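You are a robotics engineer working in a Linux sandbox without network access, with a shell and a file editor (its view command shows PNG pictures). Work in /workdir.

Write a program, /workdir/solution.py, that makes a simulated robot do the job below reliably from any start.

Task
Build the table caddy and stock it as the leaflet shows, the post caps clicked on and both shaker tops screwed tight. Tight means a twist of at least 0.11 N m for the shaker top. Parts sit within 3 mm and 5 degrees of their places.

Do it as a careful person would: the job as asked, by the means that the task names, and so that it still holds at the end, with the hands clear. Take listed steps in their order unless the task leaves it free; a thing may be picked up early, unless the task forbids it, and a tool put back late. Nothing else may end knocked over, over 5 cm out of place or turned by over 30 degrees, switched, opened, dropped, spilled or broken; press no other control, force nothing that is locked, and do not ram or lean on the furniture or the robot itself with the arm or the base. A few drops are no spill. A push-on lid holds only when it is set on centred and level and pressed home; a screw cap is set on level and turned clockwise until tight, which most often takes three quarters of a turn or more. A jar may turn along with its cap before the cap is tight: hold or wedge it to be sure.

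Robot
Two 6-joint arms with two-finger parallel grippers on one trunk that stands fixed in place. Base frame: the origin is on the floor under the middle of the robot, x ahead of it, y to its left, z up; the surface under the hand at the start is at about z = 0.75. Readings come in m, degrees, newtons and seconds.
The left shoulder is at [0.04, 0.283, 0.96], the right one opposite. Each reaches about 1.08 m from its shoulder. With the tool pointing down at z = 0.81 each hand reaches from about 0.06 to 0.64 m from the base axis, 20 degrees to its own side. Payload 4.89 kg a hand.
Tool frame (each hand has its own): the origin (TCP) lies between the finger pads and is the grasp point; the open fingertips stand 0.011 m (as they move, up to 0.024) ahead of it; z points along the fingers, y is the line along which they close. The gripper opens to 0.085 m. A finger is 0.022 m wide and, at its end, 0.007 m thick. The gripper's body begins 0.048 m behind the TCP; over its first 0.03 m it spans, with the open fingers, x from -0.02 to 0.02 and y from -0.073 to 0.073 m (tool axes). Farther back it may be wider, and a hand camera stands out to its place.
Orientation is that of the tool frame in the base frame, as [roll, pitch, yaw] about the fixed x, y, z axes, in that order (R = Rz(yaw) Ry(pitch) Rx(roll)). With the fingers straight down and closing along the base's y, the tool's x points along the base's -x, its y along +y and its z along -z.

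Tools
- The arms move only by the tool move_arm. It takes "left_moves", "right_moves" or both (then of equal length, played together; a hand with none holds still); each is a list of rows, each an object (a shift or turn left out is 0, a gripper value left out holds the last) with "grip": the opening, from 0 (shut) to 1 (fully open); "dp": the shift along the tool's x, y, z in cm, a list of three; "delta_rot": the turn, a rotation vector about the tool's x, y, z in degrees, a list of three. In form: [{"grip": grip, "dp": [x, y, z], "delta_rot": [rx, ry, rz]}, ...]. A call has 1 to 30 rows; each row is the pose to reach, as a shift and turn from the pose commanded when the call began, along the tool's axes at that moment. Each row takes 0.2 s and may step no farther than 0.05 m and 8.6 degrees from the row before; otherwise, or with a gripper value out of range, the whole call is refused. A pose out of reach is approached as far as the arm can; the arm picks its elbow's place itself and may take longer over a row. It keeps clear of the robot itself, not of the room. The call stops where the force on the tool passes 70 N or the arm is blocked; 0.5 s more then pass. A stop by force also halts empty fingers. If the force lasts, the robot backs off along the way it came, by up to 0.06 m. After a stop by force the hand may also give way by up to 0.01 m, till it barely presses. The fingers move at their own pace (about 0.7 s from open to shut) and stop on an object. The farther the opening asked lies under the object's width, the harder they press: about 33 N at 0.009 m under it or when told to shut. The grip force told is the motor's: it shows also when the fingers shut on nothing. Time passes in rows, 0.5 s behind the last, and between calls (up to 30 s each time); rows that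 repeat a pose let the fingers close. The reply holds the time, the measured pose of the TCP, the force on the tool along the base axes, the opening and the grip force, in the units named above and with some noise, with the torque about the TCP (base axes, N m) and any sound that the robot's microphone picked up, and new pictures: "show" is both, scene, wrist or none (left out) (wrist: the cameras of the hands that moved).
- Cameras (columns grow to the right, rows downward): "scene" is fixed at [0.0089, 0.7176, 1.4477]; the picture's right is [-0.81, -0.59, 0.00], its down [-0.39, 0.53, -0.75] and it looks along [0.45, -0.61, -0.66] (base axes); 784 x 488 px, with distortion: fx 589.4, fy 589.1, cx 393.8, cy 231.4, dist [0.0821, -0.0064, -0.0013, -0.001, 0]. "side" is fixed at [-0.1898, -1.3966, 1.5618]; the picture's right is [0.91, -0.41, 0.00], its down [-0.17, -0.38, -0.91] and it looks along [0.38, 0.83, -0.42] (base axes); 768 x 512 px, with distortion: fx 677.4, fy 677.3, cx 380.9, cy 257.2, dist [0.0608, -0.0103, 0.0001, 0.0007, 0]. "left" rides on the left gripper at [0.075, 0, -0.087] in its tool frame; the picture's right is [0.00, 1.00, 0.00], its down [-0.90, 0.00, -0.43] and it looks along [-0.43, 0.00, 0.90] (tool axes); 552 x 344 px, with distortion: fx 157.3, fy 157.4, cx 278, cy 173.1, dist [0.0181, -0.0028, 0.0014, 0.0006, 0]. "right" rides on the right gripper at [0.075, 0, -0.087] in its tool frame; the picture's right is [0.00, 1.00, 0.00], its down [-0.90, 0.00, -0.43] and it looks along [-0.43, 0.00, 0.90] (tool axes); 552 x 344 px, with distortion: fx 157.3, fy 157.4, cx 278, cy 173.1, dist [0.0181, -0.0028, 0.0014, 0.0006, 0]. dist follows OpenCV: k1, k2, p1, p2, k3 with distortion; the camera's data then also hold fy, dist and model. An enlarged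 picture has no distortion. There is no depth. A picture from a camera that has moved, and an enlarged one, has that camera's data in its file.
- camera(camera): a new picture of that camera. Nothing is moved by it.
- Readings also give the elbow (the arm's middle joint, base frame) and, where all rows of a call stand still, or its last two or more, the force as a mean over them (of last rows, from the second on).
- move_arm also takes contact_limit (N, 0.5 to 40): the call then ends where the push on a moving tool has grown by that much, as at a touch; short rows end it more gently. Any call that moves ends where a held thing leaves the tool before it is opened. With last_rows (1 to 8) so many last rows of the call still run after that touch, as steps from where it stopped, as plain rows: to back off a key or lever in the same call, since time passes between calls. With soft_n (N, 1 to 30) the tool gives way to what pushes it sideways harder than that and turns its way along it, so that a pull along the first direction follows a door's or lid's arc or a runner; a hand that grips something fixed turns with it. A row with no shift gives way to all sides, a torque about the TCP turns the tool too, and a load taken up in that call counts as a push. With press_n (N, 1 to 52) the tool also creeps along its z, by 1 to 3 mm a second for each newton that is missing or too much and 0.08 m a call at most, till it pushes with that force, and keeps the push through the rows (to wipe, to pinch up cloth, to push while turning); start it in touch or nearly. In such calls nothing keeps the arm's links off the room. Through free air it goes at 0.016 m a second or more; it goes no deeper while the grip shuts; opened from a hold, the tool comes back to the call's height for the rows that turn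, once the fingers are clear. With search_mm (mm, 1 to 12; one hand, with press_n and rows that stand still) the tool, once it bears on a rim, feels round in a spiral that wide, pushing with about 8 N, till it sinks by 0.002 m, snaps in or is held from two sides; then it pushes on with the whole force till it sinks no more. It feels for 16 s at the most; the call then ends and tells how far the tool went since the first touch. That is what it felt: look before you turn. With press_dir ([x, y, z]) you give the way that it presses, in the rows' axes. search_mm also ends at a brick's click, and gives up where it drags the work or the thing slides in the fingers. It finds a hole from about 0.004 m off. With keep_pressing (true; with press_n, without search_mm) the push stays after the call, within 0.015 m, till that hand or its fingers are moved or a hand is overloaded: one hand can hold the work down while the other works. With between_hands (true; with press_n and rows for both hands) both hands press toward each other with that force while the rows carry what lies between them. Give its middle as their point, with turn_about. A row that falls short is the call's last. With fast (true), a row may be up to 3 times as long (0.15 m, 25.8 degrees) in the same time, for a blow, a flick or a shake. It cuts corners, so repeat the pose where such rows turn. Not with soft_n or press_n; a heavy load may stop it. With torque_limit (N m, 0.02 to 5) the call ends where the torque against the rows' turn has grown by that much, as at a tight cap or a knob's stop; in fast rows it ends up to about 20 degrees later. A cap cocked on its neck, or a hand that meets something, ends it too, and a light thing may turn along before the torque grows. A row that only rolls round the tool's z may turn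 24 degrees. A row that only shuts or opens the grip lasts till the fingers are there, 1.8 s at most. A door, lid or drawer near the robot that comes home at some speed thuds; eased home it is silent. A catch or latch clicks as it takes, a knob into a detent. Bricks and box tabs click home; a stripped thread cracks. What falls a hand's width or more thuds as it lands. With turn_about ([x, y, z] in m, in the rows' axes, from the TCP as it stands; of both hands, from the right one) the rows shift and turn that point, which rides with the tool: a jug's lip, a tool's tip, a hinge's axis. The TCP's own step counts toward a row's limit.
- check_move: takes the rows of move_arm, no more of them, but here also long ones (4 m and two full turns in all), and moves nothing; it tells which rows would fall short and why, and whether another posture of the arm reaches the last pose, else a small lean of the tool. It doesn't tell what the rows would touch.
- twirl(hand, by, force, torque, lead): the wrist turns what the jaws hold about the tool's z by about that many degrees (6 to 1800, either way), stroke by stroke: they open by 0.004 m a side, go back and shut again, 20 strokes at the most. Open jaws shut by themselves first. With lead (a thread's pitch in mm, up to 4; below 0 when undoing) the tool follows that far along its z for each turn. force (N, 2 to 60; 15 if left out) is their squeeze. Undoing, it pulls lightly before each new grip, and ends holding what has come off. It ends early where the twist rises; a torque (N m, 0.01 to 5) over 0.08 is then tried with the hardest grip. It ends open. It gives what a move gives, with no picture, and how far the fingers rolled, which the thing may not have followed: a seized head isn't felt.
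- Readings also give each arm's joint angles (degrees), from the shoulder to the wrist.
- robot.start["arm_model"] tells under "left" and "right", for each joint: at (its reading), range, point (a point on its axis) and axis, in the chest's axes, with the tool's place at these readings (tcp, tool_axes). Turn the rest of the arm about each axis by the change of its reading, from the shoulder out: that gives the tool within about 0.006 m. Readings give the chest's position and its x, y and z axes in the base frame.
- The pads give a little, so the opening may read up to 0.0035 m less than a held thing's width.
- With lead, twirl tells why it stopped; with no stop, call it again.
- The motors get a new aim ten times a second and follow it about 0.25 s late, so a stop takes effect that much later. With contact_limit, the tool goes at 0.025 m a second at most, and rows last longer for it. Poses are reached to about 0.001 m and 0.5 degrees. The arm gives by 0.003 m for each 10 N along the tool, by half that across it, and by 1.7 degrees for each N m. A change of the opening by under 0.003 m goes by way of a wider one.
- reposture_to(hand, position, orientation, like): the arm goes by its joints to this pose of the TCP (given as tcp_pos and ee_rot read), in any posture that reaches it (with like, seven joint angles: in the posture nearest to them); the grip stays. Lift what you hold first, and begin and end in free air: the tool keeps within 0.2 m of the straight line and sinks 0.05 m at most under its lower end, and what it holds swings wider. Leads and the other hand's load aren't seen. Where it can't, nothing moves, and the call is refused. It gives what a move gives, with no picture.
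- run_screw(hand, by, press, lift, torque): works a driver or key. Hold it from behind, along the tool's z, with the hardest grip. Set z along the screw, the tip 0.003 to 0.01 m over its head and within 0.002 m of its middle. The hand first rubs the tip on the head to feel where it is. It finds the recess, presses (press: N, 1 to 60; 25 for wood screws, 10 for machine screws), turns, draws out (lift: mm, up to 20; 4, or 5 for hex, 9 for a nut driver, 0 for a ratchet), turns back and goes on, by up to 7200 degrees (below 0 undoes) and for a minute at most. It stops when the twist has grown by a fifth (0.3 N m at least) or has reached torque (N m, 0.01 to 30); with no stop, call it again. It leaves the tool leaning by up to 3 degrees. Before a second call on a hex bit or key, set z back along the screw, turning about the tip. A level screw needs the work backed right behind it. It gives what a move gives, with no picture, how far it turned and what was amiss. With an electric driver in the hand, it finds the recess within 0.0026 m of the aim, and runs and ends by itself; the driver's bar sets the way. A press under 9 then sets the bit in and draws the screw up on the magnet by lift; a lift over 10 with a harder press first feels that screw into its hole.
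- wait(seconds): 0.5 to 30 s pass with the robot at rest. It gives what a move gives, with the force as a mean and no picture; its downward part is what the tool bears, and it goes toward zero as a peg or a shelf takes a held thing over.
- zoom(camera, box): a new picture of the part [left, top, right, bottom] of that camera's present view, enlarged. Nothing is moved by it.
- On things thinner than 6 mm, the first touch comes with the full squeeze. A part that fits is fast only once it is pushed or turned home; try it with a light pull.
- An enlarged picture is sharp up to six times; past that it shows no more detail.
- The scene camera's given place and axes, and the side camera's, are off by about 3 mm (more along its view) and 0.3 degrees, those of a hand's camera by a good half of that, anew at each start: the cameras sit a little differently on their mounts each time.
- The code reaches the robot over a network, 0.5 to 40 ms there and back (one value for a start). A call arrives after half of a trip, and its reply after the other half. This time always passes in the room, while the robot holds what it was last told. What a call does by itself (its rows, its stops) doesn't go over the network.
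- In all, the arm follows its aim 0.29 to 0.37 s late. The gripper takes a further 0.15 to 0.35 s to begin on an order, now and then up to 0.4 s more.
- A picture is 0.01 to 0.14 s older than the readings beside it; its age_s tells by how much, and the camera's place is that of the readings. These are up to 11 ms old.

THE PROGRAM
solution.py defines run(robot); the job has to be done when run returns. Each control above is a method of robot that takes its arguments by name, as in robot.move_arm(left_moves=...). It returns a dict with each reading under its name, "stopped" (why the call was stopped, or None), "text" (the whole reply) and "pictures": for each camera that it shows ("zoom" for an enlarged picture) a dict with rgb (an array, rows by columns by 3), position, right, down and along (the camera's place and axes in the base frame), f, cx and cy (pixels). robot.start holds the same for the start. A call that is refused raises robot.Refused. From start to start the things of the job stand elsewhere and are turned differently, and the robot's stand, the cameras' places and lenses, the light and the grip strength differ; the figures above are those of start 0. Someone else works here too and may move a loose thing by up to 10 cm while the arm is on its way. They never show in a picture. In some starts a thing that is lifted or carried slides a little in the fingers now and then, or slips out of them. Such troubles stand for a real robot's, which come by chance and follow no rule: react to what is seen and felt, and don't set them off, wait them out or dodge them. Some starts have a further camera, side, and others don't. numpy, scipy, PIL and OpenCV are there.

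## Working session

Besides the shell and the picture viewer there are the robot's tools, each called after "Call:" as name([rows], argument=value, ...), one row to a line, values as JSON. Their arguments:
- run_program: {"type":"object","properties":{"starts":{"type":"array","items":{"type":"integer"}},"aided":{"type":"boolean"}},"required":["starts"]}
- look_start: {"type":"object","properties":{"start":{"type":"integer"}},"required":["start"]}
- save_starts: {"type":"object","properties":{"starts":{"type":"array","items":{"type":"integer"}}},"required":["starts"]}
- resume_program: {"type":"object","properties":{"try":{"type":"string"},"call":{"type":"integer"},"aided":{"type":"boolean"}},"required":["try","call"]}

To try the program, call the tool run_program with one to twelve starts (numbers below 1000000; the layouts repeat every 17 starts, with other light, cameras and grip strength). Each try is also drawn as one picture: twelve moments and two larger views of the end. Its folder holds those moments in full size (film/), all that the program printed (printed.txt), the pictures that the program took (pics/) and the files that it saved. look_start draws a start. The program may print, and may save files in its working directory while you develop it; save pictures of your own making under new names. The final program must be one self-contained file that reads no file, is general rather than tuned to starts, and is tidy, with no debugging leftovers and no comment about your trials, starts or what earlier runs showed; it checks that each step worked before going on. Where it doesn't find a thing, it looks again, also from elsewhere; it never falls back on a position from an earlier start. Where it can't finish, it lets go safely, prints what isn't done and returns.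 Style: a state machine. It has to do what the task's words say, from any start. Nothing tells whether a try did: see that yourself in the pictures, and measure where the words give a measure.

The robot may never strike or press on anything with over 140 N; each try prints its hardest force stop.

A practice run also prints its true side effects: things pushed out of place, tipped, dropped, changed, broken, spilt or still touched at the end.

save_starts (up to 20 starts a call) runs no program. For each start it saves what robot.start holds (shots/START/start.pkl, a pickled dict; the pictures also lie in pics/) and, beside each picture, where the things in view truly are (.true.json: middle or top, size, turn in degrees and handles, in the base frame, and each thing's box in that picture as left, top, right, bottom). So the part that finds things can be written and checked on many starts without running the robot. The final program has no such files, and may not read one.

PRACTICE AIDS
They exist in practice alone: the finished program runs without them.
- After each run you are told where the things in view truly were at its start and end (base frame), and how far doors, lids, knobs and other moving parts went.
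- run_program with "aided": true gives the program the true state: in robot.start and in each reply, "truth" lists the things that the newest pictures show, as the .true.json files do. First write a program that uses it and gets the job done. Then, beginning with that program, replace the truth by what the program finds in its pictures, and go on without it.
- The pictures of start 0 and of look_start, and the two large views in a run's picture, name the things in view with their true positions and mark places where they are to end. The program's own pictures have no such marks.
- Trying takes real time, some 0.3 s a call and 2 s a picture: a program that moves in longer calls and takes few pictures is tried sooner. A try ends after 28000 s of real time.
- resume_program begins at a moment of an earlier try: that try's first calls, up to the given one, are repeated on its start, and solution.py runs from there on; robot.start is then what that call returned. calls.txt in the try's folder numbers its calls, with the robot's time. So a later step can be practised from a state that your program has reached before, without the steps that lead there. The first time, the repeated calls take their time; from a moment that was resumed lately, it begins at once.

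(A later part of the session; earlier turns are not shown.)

```bash
cd /workdir; cat dev/src/70_grasp.py dev/src/75_hands.py
```

```text
# --------------------------------------------------------------------- grasps

Grasp = collections.namedtuple("Grasp", "tool width poise")
Plan = collections.namedtuple("Plan", "cost arm grasp tool opening")


def pinch(point, width, bite, lean=0, poise=np.eye(4)):
    """A grasp from above that closes along a part's y, its fingertips reaching past a point by bite (all in mm).

    The hand leans towards the part's x by so many degrees.  Poise is the part's pose, relative to
    its seat, at which it is let go."""
    tool = shift(*np.array(point) * MM) @ spin(Y, lean) @ DOWN @ shift(z=bite * MM - fingertip(width * MM))
    return Grasp(tool, width * MM, poise)


def both_ways(grasps):
    return [grasp._replace(tool=grasp.tool @ spin(Z, turn)) for grasp in grasps for turn in (0, 180)]


def corner_pinch(kind, tip, rise, depth, lean=13):
    """The handle leaves the fingers only an upper corner of a pack, which is tipped outwards to offer more of it."""
    length, width, height = (kind.shape.high - kind.shape.low) / MM
    poise = shift(x=0.5 * MM, z=rise * MM) @ turned(np.eye(4), np.radians(tip) * Y, length / 2 * MM * X)
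    grasp = pinch((49.3, 0, height + rise - depth), width, 0, lean)
    return Grasp(inv(poise) @ grasp.tool @ shift(x=-0.011), grasp.width, poise)


POT_PINCHES = both_ways([pinch((x, 0, SHOULDER), 40.8, 7.3, lean) for x, lean in ((0, 0), (3, 0), (4, 10))])
SETTING_GRASPS = {
    LONG: both_ways([pinch((x, 0, 55), 5, 24) for x in (0, 74, 84)]),
    END: both_ways([pinch((x, 0, 55), 5, 24) for x in (0, 25)]),
    HANDLE: [pinch((0, 0, 150), 5, 44)],
    DIVIDER: both_ways([pinch((x, 0, 55), 5, bite, lean) for x, bite, lean in ((25, 22, 20), (28, 13, 0))]),
    CAP: [pinch((0, 0, 14.5), 24, bite, lean) for bite, lean in ((11, 0), (8, 0), (7, 20), (7, -20))],
    TOP: [pinch((0, 0, 16.3), 35, 10)],
    WAD: both_ways([corner_pinch(WAD, 2.5, 1.5, 20), corner_pinch(WAD, 2.8, 6, 20)]),
    CARTON: both_ways([corner_pinch(CARTON, 4.2, 13.5, 10), corner_pinch(CARTON, 4.5, 17, 11)]),
    **dict.fromkeys(POTS, POT_PINCHES)}


def turns(kind):
    """The turns about its upright axis that leave a part as it was."""
    return spin(Z, np.arange(0, 360, 15 if kind in LIDS else 90 if kind in POTS else 180))


@functools.cache
def any_grasps(kind):
    """Grasps from all sides, across each extent of a part that the fingers can span."""
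    centre, half, _ = kind.shape.solids[0]
    grasps = []
    for closing, first in ((Y, -Z), (Z, Y)):
        width = 2 * half @ closing
        if width < 0.07:
            shifts = [0] if half[0] < 0.04 else [0, 0.028 - half[0], half[0] - 0.028]
            for way, x, bite in itertools.product(at(spin(closing, np.arange(0, 360, 22.5)), first), shifts, (4, 7, 11, 24)):
                point = centre + x * X
                depth = np.min((half + np.sign(way) * (point - centre)) / np.maximum(np.abs(way), 1e-6))
                if bite * MM < depth + 0.012 and (bite > 10 or depth < 0.012):
                    grasps.append(Grasp(frame(closing, way, point + way * (bite * MM - depth - fingertip(width))), width, np.eye(4)))
    return both_ways(grasps)


# ------------------------------------------------------------ taking and setting

MEETINGS = pose(Rotation.random(4000, 0).as_matrix(), RANDOM.uniform((0.36, -0.15, 1.02), (0.52, 0.15, 1.14), (4000, 3)))


def hands_gap(poses, giving, taking):
    """For each pose of a taking hand in the frame of a giving one, their least gap as one comes and the other goes."""
    gaps = np.full(len(poses), 0.006)
    for back in np.arange(0, 0.07, 0.015):
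        for mine, theirs, between in [(giving, taking + 0.014 * (back > 0), poses @ shift(z=-back)), (giving + 0.01, taking, shift(z=back) @ poses)]:
            for (first, _), (second, _) in itertools.product(hand(mine), hand(theirs)):
                gaps = np.minimum(gaps, first.gap(second, between, 0.006))
    return gaps


class Hands(Finder):
    """Taking hold of parts and setting them down."""

    def sweep_gap(self, body, tools, way, lengths, ignore=()):
        """For each tool pose, the least gap on a straight way that starts there."""
        poses = np.stack([moved(tools, way * length) for length in lengths], 1)
        return self.world.gap(body, poses.reshape(-1, 4, 4), ignore, 0.006).reshape(len(tools), -1).min(1)

    def stand_off(self, body, T, way, margin, ignore=(), least=0.0):
        """The first pose on a straight way from T where the body has the margin all round."""
        poses = moved(T, way * np.arange(least, 0.24, 0.006)[:, None])
        return poses[np.argmax(np.append(self.world.gap(body, poses[:-1], ignore, margin) >= margin, True))]

    def takings(self, arm, part, grasp):
        """The ways, as plans, in which the arm can take the part with this grasp."""
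        tools = part.pose @ turns(part.kind) @ grasp.tool
        tools = tools[np.min([arm.slack(T) for T in (tools, tools @ shift(z=-0.08), moved(tools, 0.08 * Z))], 0) > 2]
        if len(tools):
            tools = tools[self.sweep_gap(hand(grasp.width), tools, Z, (0, 0.02, 0.045), [part]) > 0.8 * MM]
        if len(tools):
            other = self.world.other(arm).parking
            tools = tools[np.min([self.world.elbow_room(arm, hand(OPEN), T, other) for T in (tools, tools @ shift(z=-0.08))], 0) > 0.02]
        plans = []
        for play in (0.014, 0.007):
            if len(tools) and not plans:
                gaps = self.sweep_gap(hand(grasp.width + play), tools, -tools[:, :3, 2], np.arange(0, 0.1, 0.012))
                costs = 0.05 * self.effort(arm, tools) + 0.006 / np.maximum(gaps, MM)
                plans = [Plan(cost, arm, grasp, tool, grasp.width + play) for cost, tool, gap in zip(costs, tools, gaps) if gap > 1.5 * MM]
        return plans

    def settings(self, arm, part, grasp, seat):
        """The tool poses, and their costs, with which the arm can set the part on its seat with this grasp."""
        tools = seat @ turns(part.kind) @ grasp.poise @ grasp.tool
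        tools = tools[np.minimum(arm.slack(tools), arm.slack(moved(tools, 0.12 * Z))) > 2]
        if not len(tools):
            return tools, np.zeros(0)
        gaps = self.sweep_gap(hand(grasp.width + 0.004), tools, Z, np.arange(0, 0.1, 0.016), [part])
        costs = 0.006 / np.maximum(gaps, MM) + 6 / np.minimum(arm.slack(tools), 20)
        return tools[gaps > 0.6 * MM], costs[gaps > 0.6 * MM]

    def setting(self, arm, seat):
        """The tool pose with which the arm sets its load, as it sits in the fingers, on a seat; None if there is none."""
        for rise in (0, 2 * MM, 4 * MM):
            tools, costs = self.settings(arm, arm.load, arm.load.grasp, moved(seat, rise * Z))
            if len(tools):
                return moved(tools[np.argmin(costs + 0.1 * self.effort(arm, tools))], -rise * Z)
        return None

    def plan(self, part, seat):
        """The best way to take a part so that it can be set on its seat; None if there is none."""
        plans = []
        for (rank, grasp), (order, arm) in itertools.product(enumerate(SETTING_GRASPS[part.kind]), enumerate(self.handiest(part.middle))):
            handicap = 1.5 * (rank // 2) + 2 * order
            if not plans or handicap + 2.3 < min(plan.cost for plan in plans):
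                costs = self.settings(arm, part, grasp, seat)[1]
                plans += [plan._replace(cost=plan.cost + costs.min() + handicap) for plan in self.takings(arm, part, grasp)] if len(costs) else []
        return min(plans, key=lambda plan: plan.cost, default=None)

    def detour(self, part, seat=None):
        """A way to take a part so as to stand it on a free spot, or else to hand it over on its way to a seat."""
        plans = [plan for grasp in any_grasps(part.kind) if (part.pose @ turns(part.kind) @ grasp.tool)[:, 2, 2].min() < -0.6
                 for arm in self.arms for plan in self.takings(arm, part, grasp) if tilt(plan.tool) > 125]
        plans.sort(key=lambda plan: plan.cost + 0.05 * (180 - tilt(plan.tool)) + 100 * norm(plan.tool[:3, 3] - part.middle))
        plans = list({(plan.arm, id(plan.grasp)): plan for plan in plans[::-1]}.values())
        plans.sort(key=lambda plan: plan.cost + 0.05 * (180 - tilt(plan.tool)) + 100 * norm(plan.tool[:3, 3] - part.middle))
        for plan in plans[:30]:
            if self.resting(plan.arm, part, plan.grasp) is not None:
                return plan
        return next((plan for plan in plans[:30] if seat is not None and self.meeting(plan.arm, part, plan.grasp, seat)), None)

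    def resting(self, arm, part, grasp):
        """A tool pose that stands the part upright on a free spot; None if there is none."""
        if part.kind not in BOARDS and tilt(grasp.tool) > 120:
            for spot in self.world.free_spots(part)[:40:3]:
                tools = shift(*spot) @ spin(Z, np.arange(0, 360, 30)) @ grasp.tool
                tools = tools[np.minimum(arm.slack(tools), arm.slack(moved(tools, 0.08 * Z))) > 8]
                for tool in tools[np.argsort(self.effort(arm, tools))]:
                    if (self.sweep_gap(hand(grasp.width + 0.008), tool[None], Z, (0, 0.03, 0.06), [part])[0] > 1.5 * MM
                            and self.world.elbow_room(arm, hand(OPEN), tool[None], self.world.other(arm).parking)[0] > 0.02):
                        return tool
        return None

    def meeting(self, giver, part, grasp, seat):
        """For a handover: the giver's tool pose, and the taker's plan with its tool pose in the part's frame; None if there is none."""
        taker, back = self.world.other(giver), shift(z=-0.08)
        poses = MEETINGS @ shift(*-part.kind.shape.middle)
        poses = poses[(tilt(poses) < (30 if part.kind in POTS else 180))
                      & (np.minimum(giver.slack(poses @ grasp.tool), giver.slack(poses @ grasp.tool @ back)) > 10)]
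        for onward in SETTING_GRASPS[part.kind]:
            if not len(self.settings(taker, part, onward, seat)[0]) and self.resting(taker, part, onward) is None:
                continue
            tools = (part.kind.flips[:, None] @ turns(part.kind) @ onward.tool).reshape(-1, 4, 4)
            gaps = hands_gap(inv(grasp.tool) @ tools, grasp.width, onward.width)
            for tool in tools[np.argsort(-gaps)][:min(6, np.sum(gaps > 2 * MM))]:
                slack = np.minimum(taker.slack(poses @ tool), taker.slack(poses @ tool @ back))
                usable = poses[slack > 10]
                for T in usable[np.argsort(self.effort(giver, usable @ grasp.tool) + self.effort(taker, usable @ tool))][:12]:
                    if (self.world.gap(hand(OPEN), T @ np.stack([grasp.tool, tool, tool @ back]), [part]).min() > 0.029
                            and self.world.elbow_room(giver, hand(OPEN), (T @ grasp.tool)[None], taker.parking)[0] > 0.029
                            and self.world.elbow_room(taker, hand(onward.width), (T @ tool @ back)[None], T @ grasp.tool)[0] > 0.029):
                        return T @ grasp.tool, Plan(0, taker, onward, tool, onward.width + 0.014)
        return None

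    def seize(self, plan, part):
        """Bring the open hand over the part, make sure that it is still there, and close the fingers on it."""
        arm, tool, name = plan.arm, plan.tool, part.kind.name
        self.travel(arm, self.stand_off(hand(plan.opening), tool, -tool[:3, 2], 0.014, least=0.07), plan.opening, rest=2)
        if not self.still_there(arm, part, at(tool, 0.012 * Z)):
            raise Trouble(f"the {name} is not where it was")
        if arm.ease(tool, 4) > 2.5 * MM:
            raise Trouble(f"the hand met something on its way to the {name}")
        arm.follow(tool, rest=0)
        if not -4 * MM < arm.grip(0) - plan.grasp.width < 2.5 * MM:
            raise Trouble(f"the fingers did not close on the {name}")
        middle = at(inv(plan.grasp.tool), part.kind.shape.middle)
        offset = (at(inv(arm.tcp) @ tool, middle) - middle) * (1, 0, 1)
        arm.load, part.grasp = part, plan.grasp._replace(tool=plan.grasp.tool @ shift(*-offset))
        part.pose = arm.tcp @ part.held

    def withdraw(self, arm):
        """Draw the hand out till it has room all round: upwards, or back along its fingers if that is freer."""
        body, ways = arm.body(), [Z] if arm.load else [Z, -arm.aim[:3, 2]]
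        way = max(ways, key=lambda way: self.sweep_gap(body, arm.aim[None], way, np.arange(0.006, 0.08, 0.012), [arm.load])[0])
        arm.follow(self.stand_off(body, arm.aim, way, 0.015, [arm.load]), step=0.012)

    def hover(self, arm, tool):
        """Bring the load straight above where the tool pose would set it."""
        self.travel(arm, self.stand_off(arm.body(), tool, Z, 0.024, [arm.load]), rest=2)

    def lower(self, arm, tool, limit=3):
        """Lower the load till it stands."""
        if arm.ease(moved(tool, -2.5 * MM * Z), limit) > 7 * MM:
            raise Trouble(f"the {arm.load.kind.name} does not go down to its place")

    def release(self, arm):
        part, arm.load = arm.load, None
        arm.grip(arm.width + 0.005)
        return part

    def put_down(self, arm, tool):
        self.hover(arm, tool)
        self.lower(arm, tool)
        part = self.release(arm)
        self.withdraw(arm)
        part.sure = False

    def hand_over(self, giver, tool, plan):
        part = giver.load
        self.travel(giver, tool, rest=2)
        labelled = part.pose
        self.refit_load(giver, self.watch(part))
        now = min(part.pose @ part.kind.flips, key=lambda T: angle_between(T, labelled))
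        self.seize(plan._replace(tool=now @ plan.tool), part)
        giver.load = None
        giver.grip(giver.width + 0.01)
        giver.follow(giver.aim @ shift(z=-0.08), step=0.012)
        self.park(giver)
```

```bash
cd /workdir; cat dev/src/40_sight.py dev/src/45_find.py; cat dev/xd.py
```

```text
# ---------------------------------------------------------------------- sight

CAMERA = frame(unit([-0.9026, 0, -0.4305]), unit([-0.4305, 0, 0.9026]), (0.075, 0, -0.087))
FRAME, FOCAL = np.array([552, 344]), 157.3


class Camera:
    """What is known of a hand camera's errors: how it sits, the bias of its given place, its colour cast."""

    def __init__(self):
        self.mount, self.bias, self.count, self.cast = np.zeros(6), np.zeros(6), 0, np.zeros(2)

    def compare(self, given, tcp):
        nominal = tcp @ CAMERA
        self.count += 1
        self.bias += (np.r_[(nominal - given)[:3, 3], turn_between(given, nominal)] - self.bias) / self.count

    def correct(self, given):
        steady = pose(cv2.Rodrigues(self.bias[3:])[0] @ given[:3, :3], given[:3, 3] + self.bias[:3])
        return steady @ pose(cv2.Rodrigues(self.mount[3:])[0], self.mount[:3])


class View:
    """An enlarged picture from a hand camera, and the things that stood in its way."""

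    def __init__(self, picture, camera, tcp, screens=()):
        self.rgb, self.camera, self.screens = picture["rgb"], camera, list(screens)
        self.given = frame(picture["down"], picture["along"], picture["position"])
        camera.compare(self.given, tcp)
        self.focal, self.centre = picture["f"], np.array([picture["cx"], picture["cy"]])
        self.size = np.array(self.rgb.shape[1::-1])
        self.tone = cv2.GaussianBlur(np.sqrt(self.rgb.astype(np.float32) + 8), (0, 0), 0.8)
        self.shrink = min(1.0, (self.given[2, 3] - TABLE) / self.focal / (1.3 * MM))
        self._maps = {}

    @property
    def pose(self):
        return self.camera.correct(self.given)

    @property
    def eye(self):
        return self.pose[:3, 3]

    def project(self, points):
        T = self.pose
        local = (points - T[:3, 3]) @ T[:3, :3]
        return self.focal * local[..., :2] / np.maximum(local[..., 2:], 0.005) + self.centre

    def within(self, pixels, border=2):
        return np.all((pixels > border) & (pixels < self.size - 1 - border), -1)

    def hues(self):
        """The picture, shrunk, as log(red / green), log(blue / green) and log brightness."""
        small = cv2.resize(self.rgb, None, fx=self.shrink, fy=self.shrink, interpolation=cv2.INTER_AREA)
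        red, green, blue = np.log(small.astype(np.float32) + 4).transpose(2, 0, 1)
        return np.dstack([red - green, blue - green, green - np.median(green)])

    def grain(self):
        """The shrunk picture's edges, as strength times the cosine and sine of twice their direction."""
        small = cv2.resize(np.sqrt(self.rgb.astype(np.float32) + 8), None, fx=self.shrink, fy=self.shrink, interpolation=cv2.INTER_AREA)
        dx, dy = (cv2.Sobel(small, -1, *order) / 8 for order in ((1, 0), (0, 1)))
        doubled = np.dstack([np.sum(dx * dx - dy * dy, 2), np.sum(2 * dx * dy, 2)])
        return cv2.GaussianBlur(doubled / (norm(doubled)[..., None] + 0.45 ** 2), (0, 0), 0.7)

    def likeness(self, colour):
        if colour not in self._maps:
            red, red_width, blue, blue_width, darkest, lightest = colour
            off = (self.hues[..., :2] - self.camera.cast - (red, blue)) / (red_width, blue_width)
            bounds = np.clip(0.5 + 2.5 * np.minimum(self.hues[..., 2] - darkest, lightest - self.hues[..., 2]), 0, 1)
            self._maps[colour] = cv2.GaussianBlur((bounds / (1 + (np.sum(off ** 2, 2) / 2) ** 2)).astype(np.float32), (0, 0), 0.7)
        return self._maps[colour]

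    def sample(self, image, pixels):
        """Values of a shrunk picture at pixels of the full one; 0 outside it."""
        return cv2.remap(image, ((pixels + 0.5) * self.shrink - 0.5).astype(np.float32), None, cv2.INTER_LINEAR)

    def resemblance(self, kind, poses):
        """For each pose, sums and their counts: of matching edges, of the colour within, of the colour around."""
        shape, index, count = kind.shape, kind.sparse, len(kind.sparse)
        local = (inv(self.pose) @ poses).astype(np.float32)
        points = apply(local, np.vstack([shape.skin[index], kind.inside, shape.middle]).astype(np.float32))
        rays = points[..., :2] / np.maximum(points[..., 2:], 0.005)
        pixels = np.float32(self.focal) * rays + self.centre.astype(np.float32)
        seen, eye = self.within(pixels), inv(local)[:, :3, 3]
        front_a, front_b = (eye @ n[index].T > np.sum(n * shape.core, 1)[index] for n in (shape.a, shape.b))
        outline = seen[:, :count] & (front_a != front_b)
        shown = outline | (seen[:, :count] & front_a & (shape.radius[index] < 2.5 * MM))
        along = shape.along[index].astype(np.float32) @ np.swapaxes(local[:, :3, :3], 1, 2)
        u, v = (along[..., k] - rays[:, :count, k] * along[..., 2] for k in (0, 1))
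        grain = self.sample(self.grain, pixels[:, :count])
        agree = (grain[..., 0] * (v * v - u * u) - grain[..., 1] * 2 * u * v) / (u * u + v * v + 1e-9)
        outward = np.stack([v, -u], -1) / (np.hypot(u, v)[..., None] + 1e-9)
        outward *= np.sign(np.sum(outward * (pixels[:, :count] - pixels[:, -1:]), -1))[..., None]
        lopsided = norm(np.sum((agree * outline)[..., None] * outward, 1))
        likeness = self.likeness(kind.colour)
        around = self.sample(likeness, pixels[:, :count] + outward * np.float32(3 / self.shrink))
        return np.array([np.sum(agree * shown, 1) - 0.6 * lopsided, shown.sum(1),
                         self.sample(likeness, pixels[:, count:]).sum(1), seen[:, count:].sum(1),
                         np.sum(around * outline, 1), outline.sum(1)])

    def screened(self, points, others=()):
        """Which of the points lie behind the hands or behind one of the others (shape, pose)."""
        hidden, eye, middle = np.zeros(len(points), bool), self.eye, points.mean(0)
        way, spread = unit(middle - eye), norm(points - middle).max()
        for shape, T in [*self.screens, *others]:
            offset = at(T, shape.middle) - eye
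            if norm(offset - way * np.clip(offset @ way, 0, norm(middle - eye))) < shape.reach + spread:
                back = inv(T)
                hidden |= shape.hides(at(back, eye), apply(back, points))
        return hidden

    def edges(self, shape, T, reach, others=()):
        """For each contour point in sight: the picture's edges within reach pixels across it."""
        eye = at(inv(T), self.eye)
        points, normals, shown, outline = shape.contour(eye)
        index = np.flatnonzero(shown & self.within(self.project(apply(T, points))))
        probes = points[index] + 0.4 * MM * normals[index]
        if len(index):
            index = index[~(shape.hides(eye, probes) | self.screened(apply(T, probes), others))]
        if len(index) < 4:
            return None
        points = apply(T, points[index])
        pixels = self.project(points)
        along = unit(self.project(points + MM * shape.along[index] @ T[:3, :3].T) - pixels)
        across = np.stack([-along[:, 1], along[:, 0]], 1)
        line = pixels[:, None] + np.arange(-reach - 2, reach + 3)[:, None] * across[:, None]
        tone = sum(cv2.remap(self.tone, (line + k * along[:, None]).astype(np.float32), None, cv2.INTER_LINEAR,
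                             borderMode=cv2.BORDER_REPLICATE) for k in (-1.5, 0, 1.5))
        slope = norm(tone[:, 2:] - tone[:, :-2]) / 6
        before, here, after = slope[:, :-2], slope[:, 1:-1], slope[:, 2:]
        offsets = np.arange(-reach, reach + 1) + np.clip(
            0.5 * (before - after) / np.minimum(before - 2 * here + after, -1e-6), -0.5, 0.5)
        strengths = ((here > before) & (here >= after)) * here ** 2 / (here ** 2 + 0.25 ** 2)
        return Edges(index, points, across, offsets, strengths, outline[index])

    def gradients(self, edges, middle):
        """How the edges move across themselves with a shift and turn of the thing, and of the mount."""
        T = self.pose
        local = (edges.points - T[:3, 3]) @ T[:3, :3]
        pull = np.column_stack([edges.across, -np.sum(edges.across * local[:, :2], 1) / local[:, 2]]) * self.focal / local[:, 2:]
        world = pull @ T[:3, :3].T
        return np.hstack([world, np.cross(edges.points - middle, world)]), -np.hstack([pull, np.cross(local, pull)])


Edges = collections.namedtuple("Edges", "index points across offsets strengths outline")
Fit = collections.namedtuple("Fit", "pose support count doubt")
MOUNT_PLAY = np.array([0.002] * 3 + [0.003] * 3)


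def freedom(shifts, degrees, T=np.eye(4)):
    """The motions that a fit may make: likely shifts (mm) and turns along the axes of T."""
    return np.kron(np.eye(2), T[:3, :3]) * np.concatenate([np.ones(3) * shifts * MM, np.radians(np.ones(3) * degrees)])


def fit(shape, T, views, free, others=(), reaches=(10, 6, 3), cameras=()):
    """Refine a pose till the shape's contour lies on the pictures' edges; the given cameras are refined with it."""
    state = np.concatenate([np.zeros(6), *(camera.mount / MOUNT_PLAY for camera in cameras)])
    for reach in reaches:
        middle, rows, found = at(T, shape.middle), [], []
        for view in views:
            edges = view.edges(shape, T, reach, others)
            if edges:
                of_thing, of_mount = view.gradients(edges, middle)
                rows.append(np.hstack([of_thing @ free, *(of_mount * MOUNT_PLAY * (c is view.camera) for c in cameras)]))
                found.append(edges)
        if not found:
            return Fit(T, 0.0, 0, np.full(6, np.inf))
        J, offsets, strengths = np.vstack(rows), np.vstack([e.offsets for e in found]), np.vstack([e.strengths for e in found])
        step = np.zeros(len(state))
        for blur in np.geomspace(reach / 2, max(0.7, reach / 5), 8):
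            votes = strengths * np.exp(-0.5 * ((offsets - (J @ step)[:, None]) / blur) ** 2)
            total = votes.sum(1)
            weights = total / (total + 0.2) / blur ** 2
            normal = J.T @ (J * weights[:, None]) + np.eye(len(state))
            step = np.linalg.solve(normal, J.T @ (weights * (votes * offsets).sum(1) / (total + 1e-9)) - state)
        state += step
        motion = free @ step[:6]
        T = trued(moved(turned(T, motion[3:], middle), motion[:3]))
        for k, camera in enumerate(cameras, 1):
            camera.mount = state[6 * k:6 * k + 6] * MOUNT_PLAY
    doubt = np.sqrt(np.diag(free @ np.linalg.inv(normal)[:6, :6] @ free.T))
    return Fit(T, float(np.minimum(total, 1).mean()), len(total), doubt)


# ------------------------------------------------------------ finding a thing

RANDOM = np.random.default_rng(0)
QUARTER_TURNS = pose(Rotation.create_group("O").as_matrix())
CELL = 0.004
GRID = np.stack(np.meshgrid(np.arange(0.16, 1.0, CELL), np.arange(-0.72, 0.76, CELL), [TABLE], indexing="ij"), -1)[:, :, 0]


def cells(points):
    """The cells of GRID under the points."""
    index = np.round((points[..., :2] - GRID[0, 0, :2]) / CELL).astype(int)
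    return np.clip(index[..., 0], 0, GRID.shape[0] - 1), np.clip(index[..., 1], 0, GRID.shape[1] - 1)


def relief(sweeps):
    """Heights above the table (NaN where unseen), from stereo between successive views of sweeps along y."""
    layer, pixel, votes = 0.008, 1.7 * MM, np.zeros((*GRID.shape[:2], 36), np.float32)
    matcher = cv2.StereoSGBM_create(-4, 64, 5, P1=400, P2=3000, disp12MaxDiff=1, uniquenessRatio=12,
                                    speckleWindowSize=60, speckleRange=1, mode=cv2.STEREO_SGBM_MODE_HH)
    for sweep in sweeps:
        for pair in itertools.pairwise(sorted(sweep, key=lambda view: view.eye[1])):
            first, second = pair
            plane = np.stack(np.meshgrid(np.arange(0.1, 1.05, pixel), first.eye[1] + np.arange(-0.32, 0.32, pixel),
                                         [TABLE], indexing="ij"), -1)[:, :, 0]
            pixels = [view.project(plane).astype(np.float32) for view in pair]
            flats = [cv2.remap(view.tone, uv, None, cv2.INTER_LINEAR) for view, uv in zip(pair, pixels)]
            both = first.within(pixels[0]) & second.within(pixels[1])
            parallax = matcher.compute(*(cv2.convertScaleAbs(f, alpha=110 / np.median(f[both])) for f in flats)) / 16 * pixel
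            keep = first.within(pixels[0], 6) & (parallax > -3 * pixel)
            keep &= second.within(second.project(plane - parallax[..., None] * Y), 6)
            rise = parallax[keep] / (parallax[keep] + second.eye[1] - first.eye[1])
            points = plane[keep] + rise[:, None] * (first.eye - plane[keep])
            hits = np.zeros(votes.shape, np.uint8)
            hits[(*cells(points), np.clip(np.round((points[:, 2] - TABLE) / layer).astype(int), 0, 35))] = 1
            votes += ndimage.maximum_filter(hits, (1, 1, 3))
    solid = ndimage.uniform_filter(votes, (3, 3, 1)) > 1.7
    heights = solid.any(2) * np.maximum(34 - np.argmax(solid[..., ::-1], 2), 0) * layer
    covered = sum(view.within(view.project(GRID)) for sweep in sweeps for view in sweep) > 3
    return np.where(covered | solid.any(2), heights, np.nan)


def blobs(kind, views, heights):
    """Spots on the table, likeliest first, where the views agree on a blob of the kind's colour (and height)."""
    middle = min(kind.shape.middle[2] + 4 * MM, 0.04)
    share, seen = 0, 0
    for view in views:
        pixels = view.project(GRID + middle * Z)
        share, seen = share + view.sample(view.likeness(kind.colour), pixels), seen + view.within(pixels)
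    share = share / np.maximum(seen, 1)
    if kind in POTS:
        share += 0.6 * ((heights > 0.03) & (heights < 0.1))
    size = kind.blob / CELL
    blob = ndimage.gaussian_filter(share, 0.7 * size) - 0.8 * ndimage.gaussian_filter(share, 2.2 * size)
    peaks = (blob == ndimage.maximum_filter(blob, int(1 + 2 * size))) & (blob > 0.03) & (GRID[..., 1] < 0.62) & (GRID[..., 0] < 0.8)
    return (GRID[peaks] + middle * Z)[np.argsort(-blob[peaks])]


def facing(views, point, count=4):
    """Up to count views, spread over those that show the point."""
    shown = sorted((view for view in views if view.within(view.project(point), 15)), key=lambda view: view.eye[1])
    return [shown[k] for k in np.unique(np.linspace(0, len(shown) - 1, count).round().astype(int))] if shown else []


def resemblance(kind, poses, views):
    """A score for each pose, near 1 for the true one.  A thing is likelier to stand than to lean or lie."""
    edges, shown, within, inside, around, outline = sum(view.resemblance(kind, poses) for view in views)
    contrast = within / np.maximum(inside, 40) - around / np.maximum(outline, 20)
    return edges / np.maximum(shown, 60) + kind.tint * contrast - 0.04 * np.minimum(tilt(poses) / 15, 1)


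def colouring(kind, T, views):
    """From 0 to 1: how much of the thing has the colour of its kind."""
    within, inside = sum(view.resemblance(kind, T[None]) for view in views)[2:4, 0]
    return within / max(inside, 1)


def stands_out(kind, T, heights):
    """From 0 to 1: how well the relief rises with the thing and falls off around it."""
    within, middle = apply(T, kind.inside), at(T, kind.shape.middle)
    around = middle + (kind.shape.reach + 0.008) * apply(spin(Z, np.arange(0, 360, 15)), X[None])[:, 0]
    return np.mean(heights[cells(within)] > within[:, 2] - TABLE - 0.007) * np.mean(~(heights[cells(around)] > middle[2] - TABLE + 0.012))


def grounded(shape, poses, highest=0.02):
    """The poses, raised or lowered till the thing's lowest point is on the table, or at most so high above it."""
    foot = apply(poses, shape.hull)[..., 2].min(-1) - TABLE
    return moved(poses, (np.clip(foot, 0, highest) - foot)[..., None] * Z)


def jostled(shape, poses, free):
    motion = RANDOM.standard_normal((len(poses), 6)) @ free.T
    return moved(turned(poses, motion[:, 3:], at(poses, shape.middle)), motion[:, :3])


def breed(kind, poses, views, free, resting=True):
    """Breed the likeliest of the poses for some rounds, with ever smaller changes.  Gives the best score and pose."""
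    for size in 0.62 ** np.arange(6):
        scores = resemblance(kind, poses, views)
        best = poses[np.argsort(-scores)[:int(5 + 35 * size)]]
        young = jostled(kind.shape, np.repeat(best, 400 // len(best), 0), free * size)
        if resting:
            rolled = best[0] @ shift(*kind.shape.middle) @ QUARTER_TURNS @ shift(*-kind.shape.middle)
            young = grounded(kind.shape, np.concatenate([young, rolled]))
        poses = np.concatenate([best, young])
    return scores.max(), kind.righted(best[0])


def search(kind, spot, views, enough=9.0):
    """The best score and pose of a thing that stands, leans or lies near a spot."""
    count, results = 6000 if kind in FLAT else 1200, []
    rests = [np.eye(4), spin(X, RANDOM.uniform(10, 50, count)) @ spin(Z, 90 * RANDOM.integers(0, 4, count)),
             RANDOM.choice(QUARTER_TURNS[tilt(QUARTER_TURNS) > 45], count)]
    for rest in rests[:1] if kind in FLAT else rests:
        poses = spin(Z, RANDOM.uniform(0, 360, count)) @ rest @ shift(*-kind.shape.middle)
        poses = grounded(kind.shape, moved(poses, spot + RANDOM.normal(0, 0.3 * kind.blob + MM, (count, 3))), 0)
        if kind in FLAT:
            results.append(breed(kind, poses, views, freedom((10, 10, 0), (0, 0, 6))))
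        else:
            results.append(breed(kind, moved(poses, Z * 8 * MM * RANDOM.integers(0, 2, (count, 1))), views, freedom(3, 7)))
        if results[-1][0] > enough:
            break
    return max(results, key=lambda result: result[0])


def best_fit(shape, starts, views, free, others, reaches=(10, 6, 4, 3)):
    """The best of the fits from several starts; the first start has a small lead."""
    rough = [fit(shape, T, views, free, others, reaches[:-1]) for T in starts]
    best = max(range(len(rough)), key=lambda k: rough[k].support + 0.02 * (k == 0))
    return fit(shape, rough[best].pose, views, free, others, reaches[-1:] * 2)


def level(shape, T):
    """The pose with its most nearly level face made level, resting on the nearest of the usual supports."""
    up = T[:3, np.argmax(np.abs(T[2, :3]))]
    T = turned(T, swing(up * np.sign(up[2]), Z), at(T, shape.middle))
    rises = TABLE + np.array([0, MAT.shape.high[2], FLOOR * MM]) - apply(T, shape.hull)[:, 2].min()
    return moved(T, Z * rises[np.argmin(np.abs(rises))])


def identify(kind, guess, views, others):
    """The best fit of a loose thing near a guessed pose, from close views."""
    shape, reaches = kind.shape, (10, 6, 4, 3, 2)
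    if kind in BOARDS and tilt(guess) < 4:
        standing = fit(shape, guess, views, freedom((2, 1, 0.3), (2, 0.02, 0.7), guess), others, reaches)
        if standing.support > 0.6:
            return standing
    found = search(kind, at(guess, shape.middle), views, 0.9)[1]
    starts = [found, level(shape, found), guess]
    if kind in (*LIDS, END, DIVIDER):
        starts += [moved(turned(found, math.pi * found[:3, 1], at(found, shape.middle)), Z * rise * MM) for rise in (-3, 0, 3)]
    fits = [fit(shape, T, views, freedom(3, 3), others, reaches) for T in starts]
    best = max(fits, key=lambda result: result.support - 0.03 * (tilt(kind.righted(result.pose)) > 60))
    resting = level(shape, best.pose)
    if norm(apply(resting, shape.hull) - apply(best.pose, shape.hull)).max() < 4 * MM:
        resting = fit(shape, resting, views, freedom((2, 2, 0.2), (0.1, 0.1, 3)), others, reaches[1:])
        best = resting if resting.support > best.support - 0.05 else best
    return best._replace(pose=kind.righted(best.pose))


def detect(kind, views, heights, taken, tries):
    """Likely poses of things of a kind, with their scores, best first, away from the (shape, pose) pairs that are taken."""
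    def vacant(point):
        return kind in FLAT or all(shape.distance(at(inv(T), point)[None])[0] > 3 * MM for shape, T in taken)

    found = []
    for spot in [spot for spot in blobs(kind, views, heights) if vacant(spot) and facing(views, spot)][:tries]:
        near = facing(views, spot)
        score, T = search(kind, spot, near, 0.9)
        if kind is FULL_RACK:
            slots = [T @ spin(Z, turn) @ shift(y=slot * 43 * MM) for turn in (0, 180) for slot in (-2, -1, 0, 1, 2)]
            score, T = max((breed(kind, S[None], near, freedom((6, 6, 0), (0, 0, 3))) for S in slots), key=lambda result: result[0])
        if kind in (*POTS, *LIDS, CARTON):
            score += 0.3 * (stands_out(kind, T, heights) - 0.7)
        found.append((score, T))
    kept = []
    for score, T in sorted(found, key=lambda entry: -entry[0]):
        middle = at(T, kind.shape.middle)
        if score > 0.3 and vacant(middle) and all(norm((middle - at(S, kind.shape.middle))[:2]) > 0.02 for _, S in kept):
            kept.append((score, T))
    return kept
import pickle, time, glob, io, os, sys, gzip, traceback
np.set_printoptions(precision=2,suppress=True,linewidth=200)
def desc(T): return '(%.1f %.1f %.1f) yaw %.1f tilt %.1f'%(*(T[:3,3]*1000),heading(T),tilt(T))
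def upright(x,y,z,yaw): return shift(x,y,z)@spin(Z,yaw)
def rel(A,B):
    D=inv(A)@B; return 'd=(%.1f %.1f %.1f) r=(%.1f %.1f %.1f)'%(*(D[:3,3]*1e3),*np.degrees(turn_between(np.eye(4),D)))
def fm(a): return 'F=%s M=%s w=%.1f'%(a.force,a.moment,a.width*1e3)
def said(L): return ' | '.join(s for s in L.readings['text'].split('\n') if not s.startswith(('left_','right_','clock','chest','left joints','right joints')))[:300]
G={'n':0,'t0':time.time(),'link':None,'quiet':False}
def log(*a):
    if G['quiet']: return print(*a)
    with open('log.txt','a') as f: print(*a,file=f)
_print=print
def print(*a,**k):
    if 'file' not in k and not G['quiet']: log('!!',G['n'],*a); a=(G['n'],)+a
    _print(*a,**k)
_call=Link.call
def call(self,name,**k):
    G['n']+=1; G['link']=self; r=_call(self,name,**k)
    for s in r['text'].splitlines():
        if s.startswith('heard'): log('!! sound',G['n'],s)
    return r
Link.call=call
STATIC={k:v for k,v in globals().items() if isinstance(v,(Kind,Shape))}
STATIC.update({k+'.shape':v.shape for k,v in list(STATIC.items()) if isinstance(v,Kind)})
STATIC.update({'seat%d_%d'%(i,j):s for i,st in enumerate(STEPS) for j,(k,s) in enumerate(st)})
CLASSES={k:v for k,v in globals().items() if isinstance(v,type) and v.__module__==Kind.__module__}
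def dump(path,obj,extra={}):
    ids={id(v):k for k,v in {**STATIC,**CLASSES}.items()}; ids.update(extra)
    class P(pickle.Pickler):
        def persistent_id(self,o):
            if isinstance(o,Shape) and id(o) not in ids: return ('finger',int(round(2e3*(o.solids[-8][0][1]-o.solids[-8][1][1]+.0)*1)) if False else [w for w in FING if FING[w] is o][0])
            return ids.get(id(o))
    os.makedirs(os.path.dirname(path),exist_ok=True)
    with gzip.open(path,'wb',1) as f: P(f).dump(obj)
FING={}
_fs=finger_shape
def finger_shape(w): FING[w]=_fs(w); return FING[w]
def undump(path,robot=None):
    G['dir']=os.path.dirname(os.path.dirname(path))
    class U(pickle.Unpickler):
        def persistent_load(self,k): return finger_shape(k[1]) if isinstance(k,tuple) else {'robot':robot,'none':None,**STATIC,**CLASSES}[k]
    return U(gzip.open(path,'rb')).load()
_vi=View.__init__
def vi(self,*a,**k): _vi(self,*a,**k); self.n=G['n']-G.get('n0',0)*0
View.__init__=vi
View.__getstate__=lambda self:{k:v for k,v in self.__dict__.items() if k not in('rgb','tone','hues','grain','_maps')}
PICS={}
def picfile(v):
    import json
    if G['dir'] not in PICS:
        fs=glob.glob(G['dir']+'/pics/*zoom.json'); js=[json.load(open(f)) for f in fs]
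        PICS[G['dir']]=(fs,np.array([[*np.array(j['position'])*1e3,j['f'],j['cx'],j['cy'],int(os.path.basename(f).split('_')[0])*1e-3] for j,f in zip(js,fs)]))
    fs,K=PICS[G['dir']]; v.file=fs[np.abs(K-[*v.given[:3,3]*1e3,v.focal,*v.centre,v.n*1e-3]).sum(1).argmin()][:-4]+'png'; return v.file
def vs(self,d):
    from PIL import Image
    self.__dict__.update(d); self._maps={}; self.rgb=np.array(Image.open(picfile(self)).convert('RGB'))
    self.tone=cv2.GaussianBlur(np.sqrt(self.rgb.astype(np.float32)+8),(0,0),0.8)
View.__setstate__=vs
_play=Arm.play
def play(self,poses,width=None,**o):
    want=poses[-1]; L=self.link; ok='exc'
    try: ok=_play(self,poses,width,**o); return ok
    finally: log('   ',G['n'],'%.1f'%L.readings['clock'],self.name[0],len(poses),'' if width is None else 'w%.0f'%(width*1e3),' '.join('%s=%.3g'%(k[:7],v) for k,v in o.items()),ok,(self.tcp[:3,3]*1e3).round(1),'err',((self.tcp-want)[:3,3]*1e3).round(1),np.degrees(turn_between(want,self.tcp)).round(1),fm(self),said(L)[:140])
Arm.play=play
def kname(sh): return [k for k,v in STATIC.items() if v is sh][0][:-6]
def recorded(name):
    f=globals()[name]
    def g(*a,**k):
        r=f(*a,**k); who=sys._getframe(1).f_code.co_name
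        if who in('study','still_there','refit_base','refit_load','examine','turn_back','calibrate'):
            sh=a[0].shape if isinstance(a[0],Kind) else a[0]; T=a[1][0] if isinstance(a[1],list) else a[1]; G['k']=G.get('k',0)+1
            log(' >',G['n'],who,kname(sh),'sup %.2f n %d'%(r.support,r.count),rel(T,r.pose),desc(r.pose),'col %.2f'%colouring(a[0],r.pose,a[2]) if name=='identify' else '')
            if not G['quiet']: dump('./rec/%04d_%s_%s_%d.pkl'%(G['n'],who,kname(sh),G['k']),(name,a,k,r))
        return r
    globals()[name]=g
for name in('fit','best_fit','identify'): recorded(name)
_detect=detect
def detect(kind,*a):
    r=_detect(kind,*a); log(' > detect',kind.name,' '.join('%.2f(%.0f %.0f t%.0f)'%(s,*at(T,kind.shape.middle)[:2]*1e3,tilt(T)) for s,T in r[:6]))
    if not G['quiet']: G['k']=G.get('k',0)+1; dump('./rec/%04d_detect_%s_%d.pkl'%(G['n'],kname(kind.shape),G['k']),('detect',(kind,a[0],a[1].astype(np.float16),*a[2:]),{},r))
    return r
def staged(name):
    f=getattr(Job,name)
    def g(self):
        L=self.link; log('==',G['n'],name,'%.0fs'%L.readings['clock'],'real %.0f cpu %.0f'%(time.time()-G['t0'],time.process_time()),self.part.kind.name if self.part else '')
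        if G['n'] and not G['quiet']:
            L.readings.pop('pictures',None); L.readings.pop('truth',None)
            dump('./ck/%04d_%s_%.1f.pkl'%(G['n'],name,L.readings['clock']),(self,name,G['n']),{id(L.robot):'robot',id(self.world.room):'none',id(self.world.clutter):'none'})
        return f(self)
    setattr(Job,name,g)
for name in 'survey count choose take carry fit inspect adjust recover stop'.split(): staged(name)
_seize=Hands.seize
def seize(self,plan,part):
    log(' > seize',part.kind.name,plan.arm.name,'cost %.1f open %.0f'%(plan.cost,plan.opening*1e3),'tool',desc(plan.tool),'grasp',desc(plan.grasp.tool)); return _seize(self,plan,part)
Hands.seize=seize
def restore(path,robot=None):
    job,name,n=undump(path,robot); job.world.note_relief(); G['n']=n
    for a in job.arms:
        if np.ndim(a.doubt)==0: a.doubt=Arm.SCATTER
    for p in job.parts: p.pose=trued(p.pose)
    return job,name
def run(robot):
    if robot.start['clock']>1:
        want=open('/workdir/dev/resume.txt').read().split()
        path=[f for w in want for f in glob.glob('/workdir/runs/%s*/ck/%04d_%s*_%.1f.pkl'%(w.split(':')[0],int(w.split(':')[1]),w.split(':')[2],robot.start['clock']))][0]
        job,name=restore(path,robot); _print('resume',path)
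        def first():
            del job.survey; return getattr(job,name)
        job.survey=first
    else: job=Job(robot)
    try: job.run()
    finally:
        b=job.base.pose
        log('END %.0fs real %.0f cpu %.0f'%(job.link.readings['clock'],time.time()-G['t0'],time.process_time()),'base',desc(b))
        for p in job.parts:
            if p.seat is not None: log('  final',p.kind.name,rel(b@p.seat,p.pose))
```

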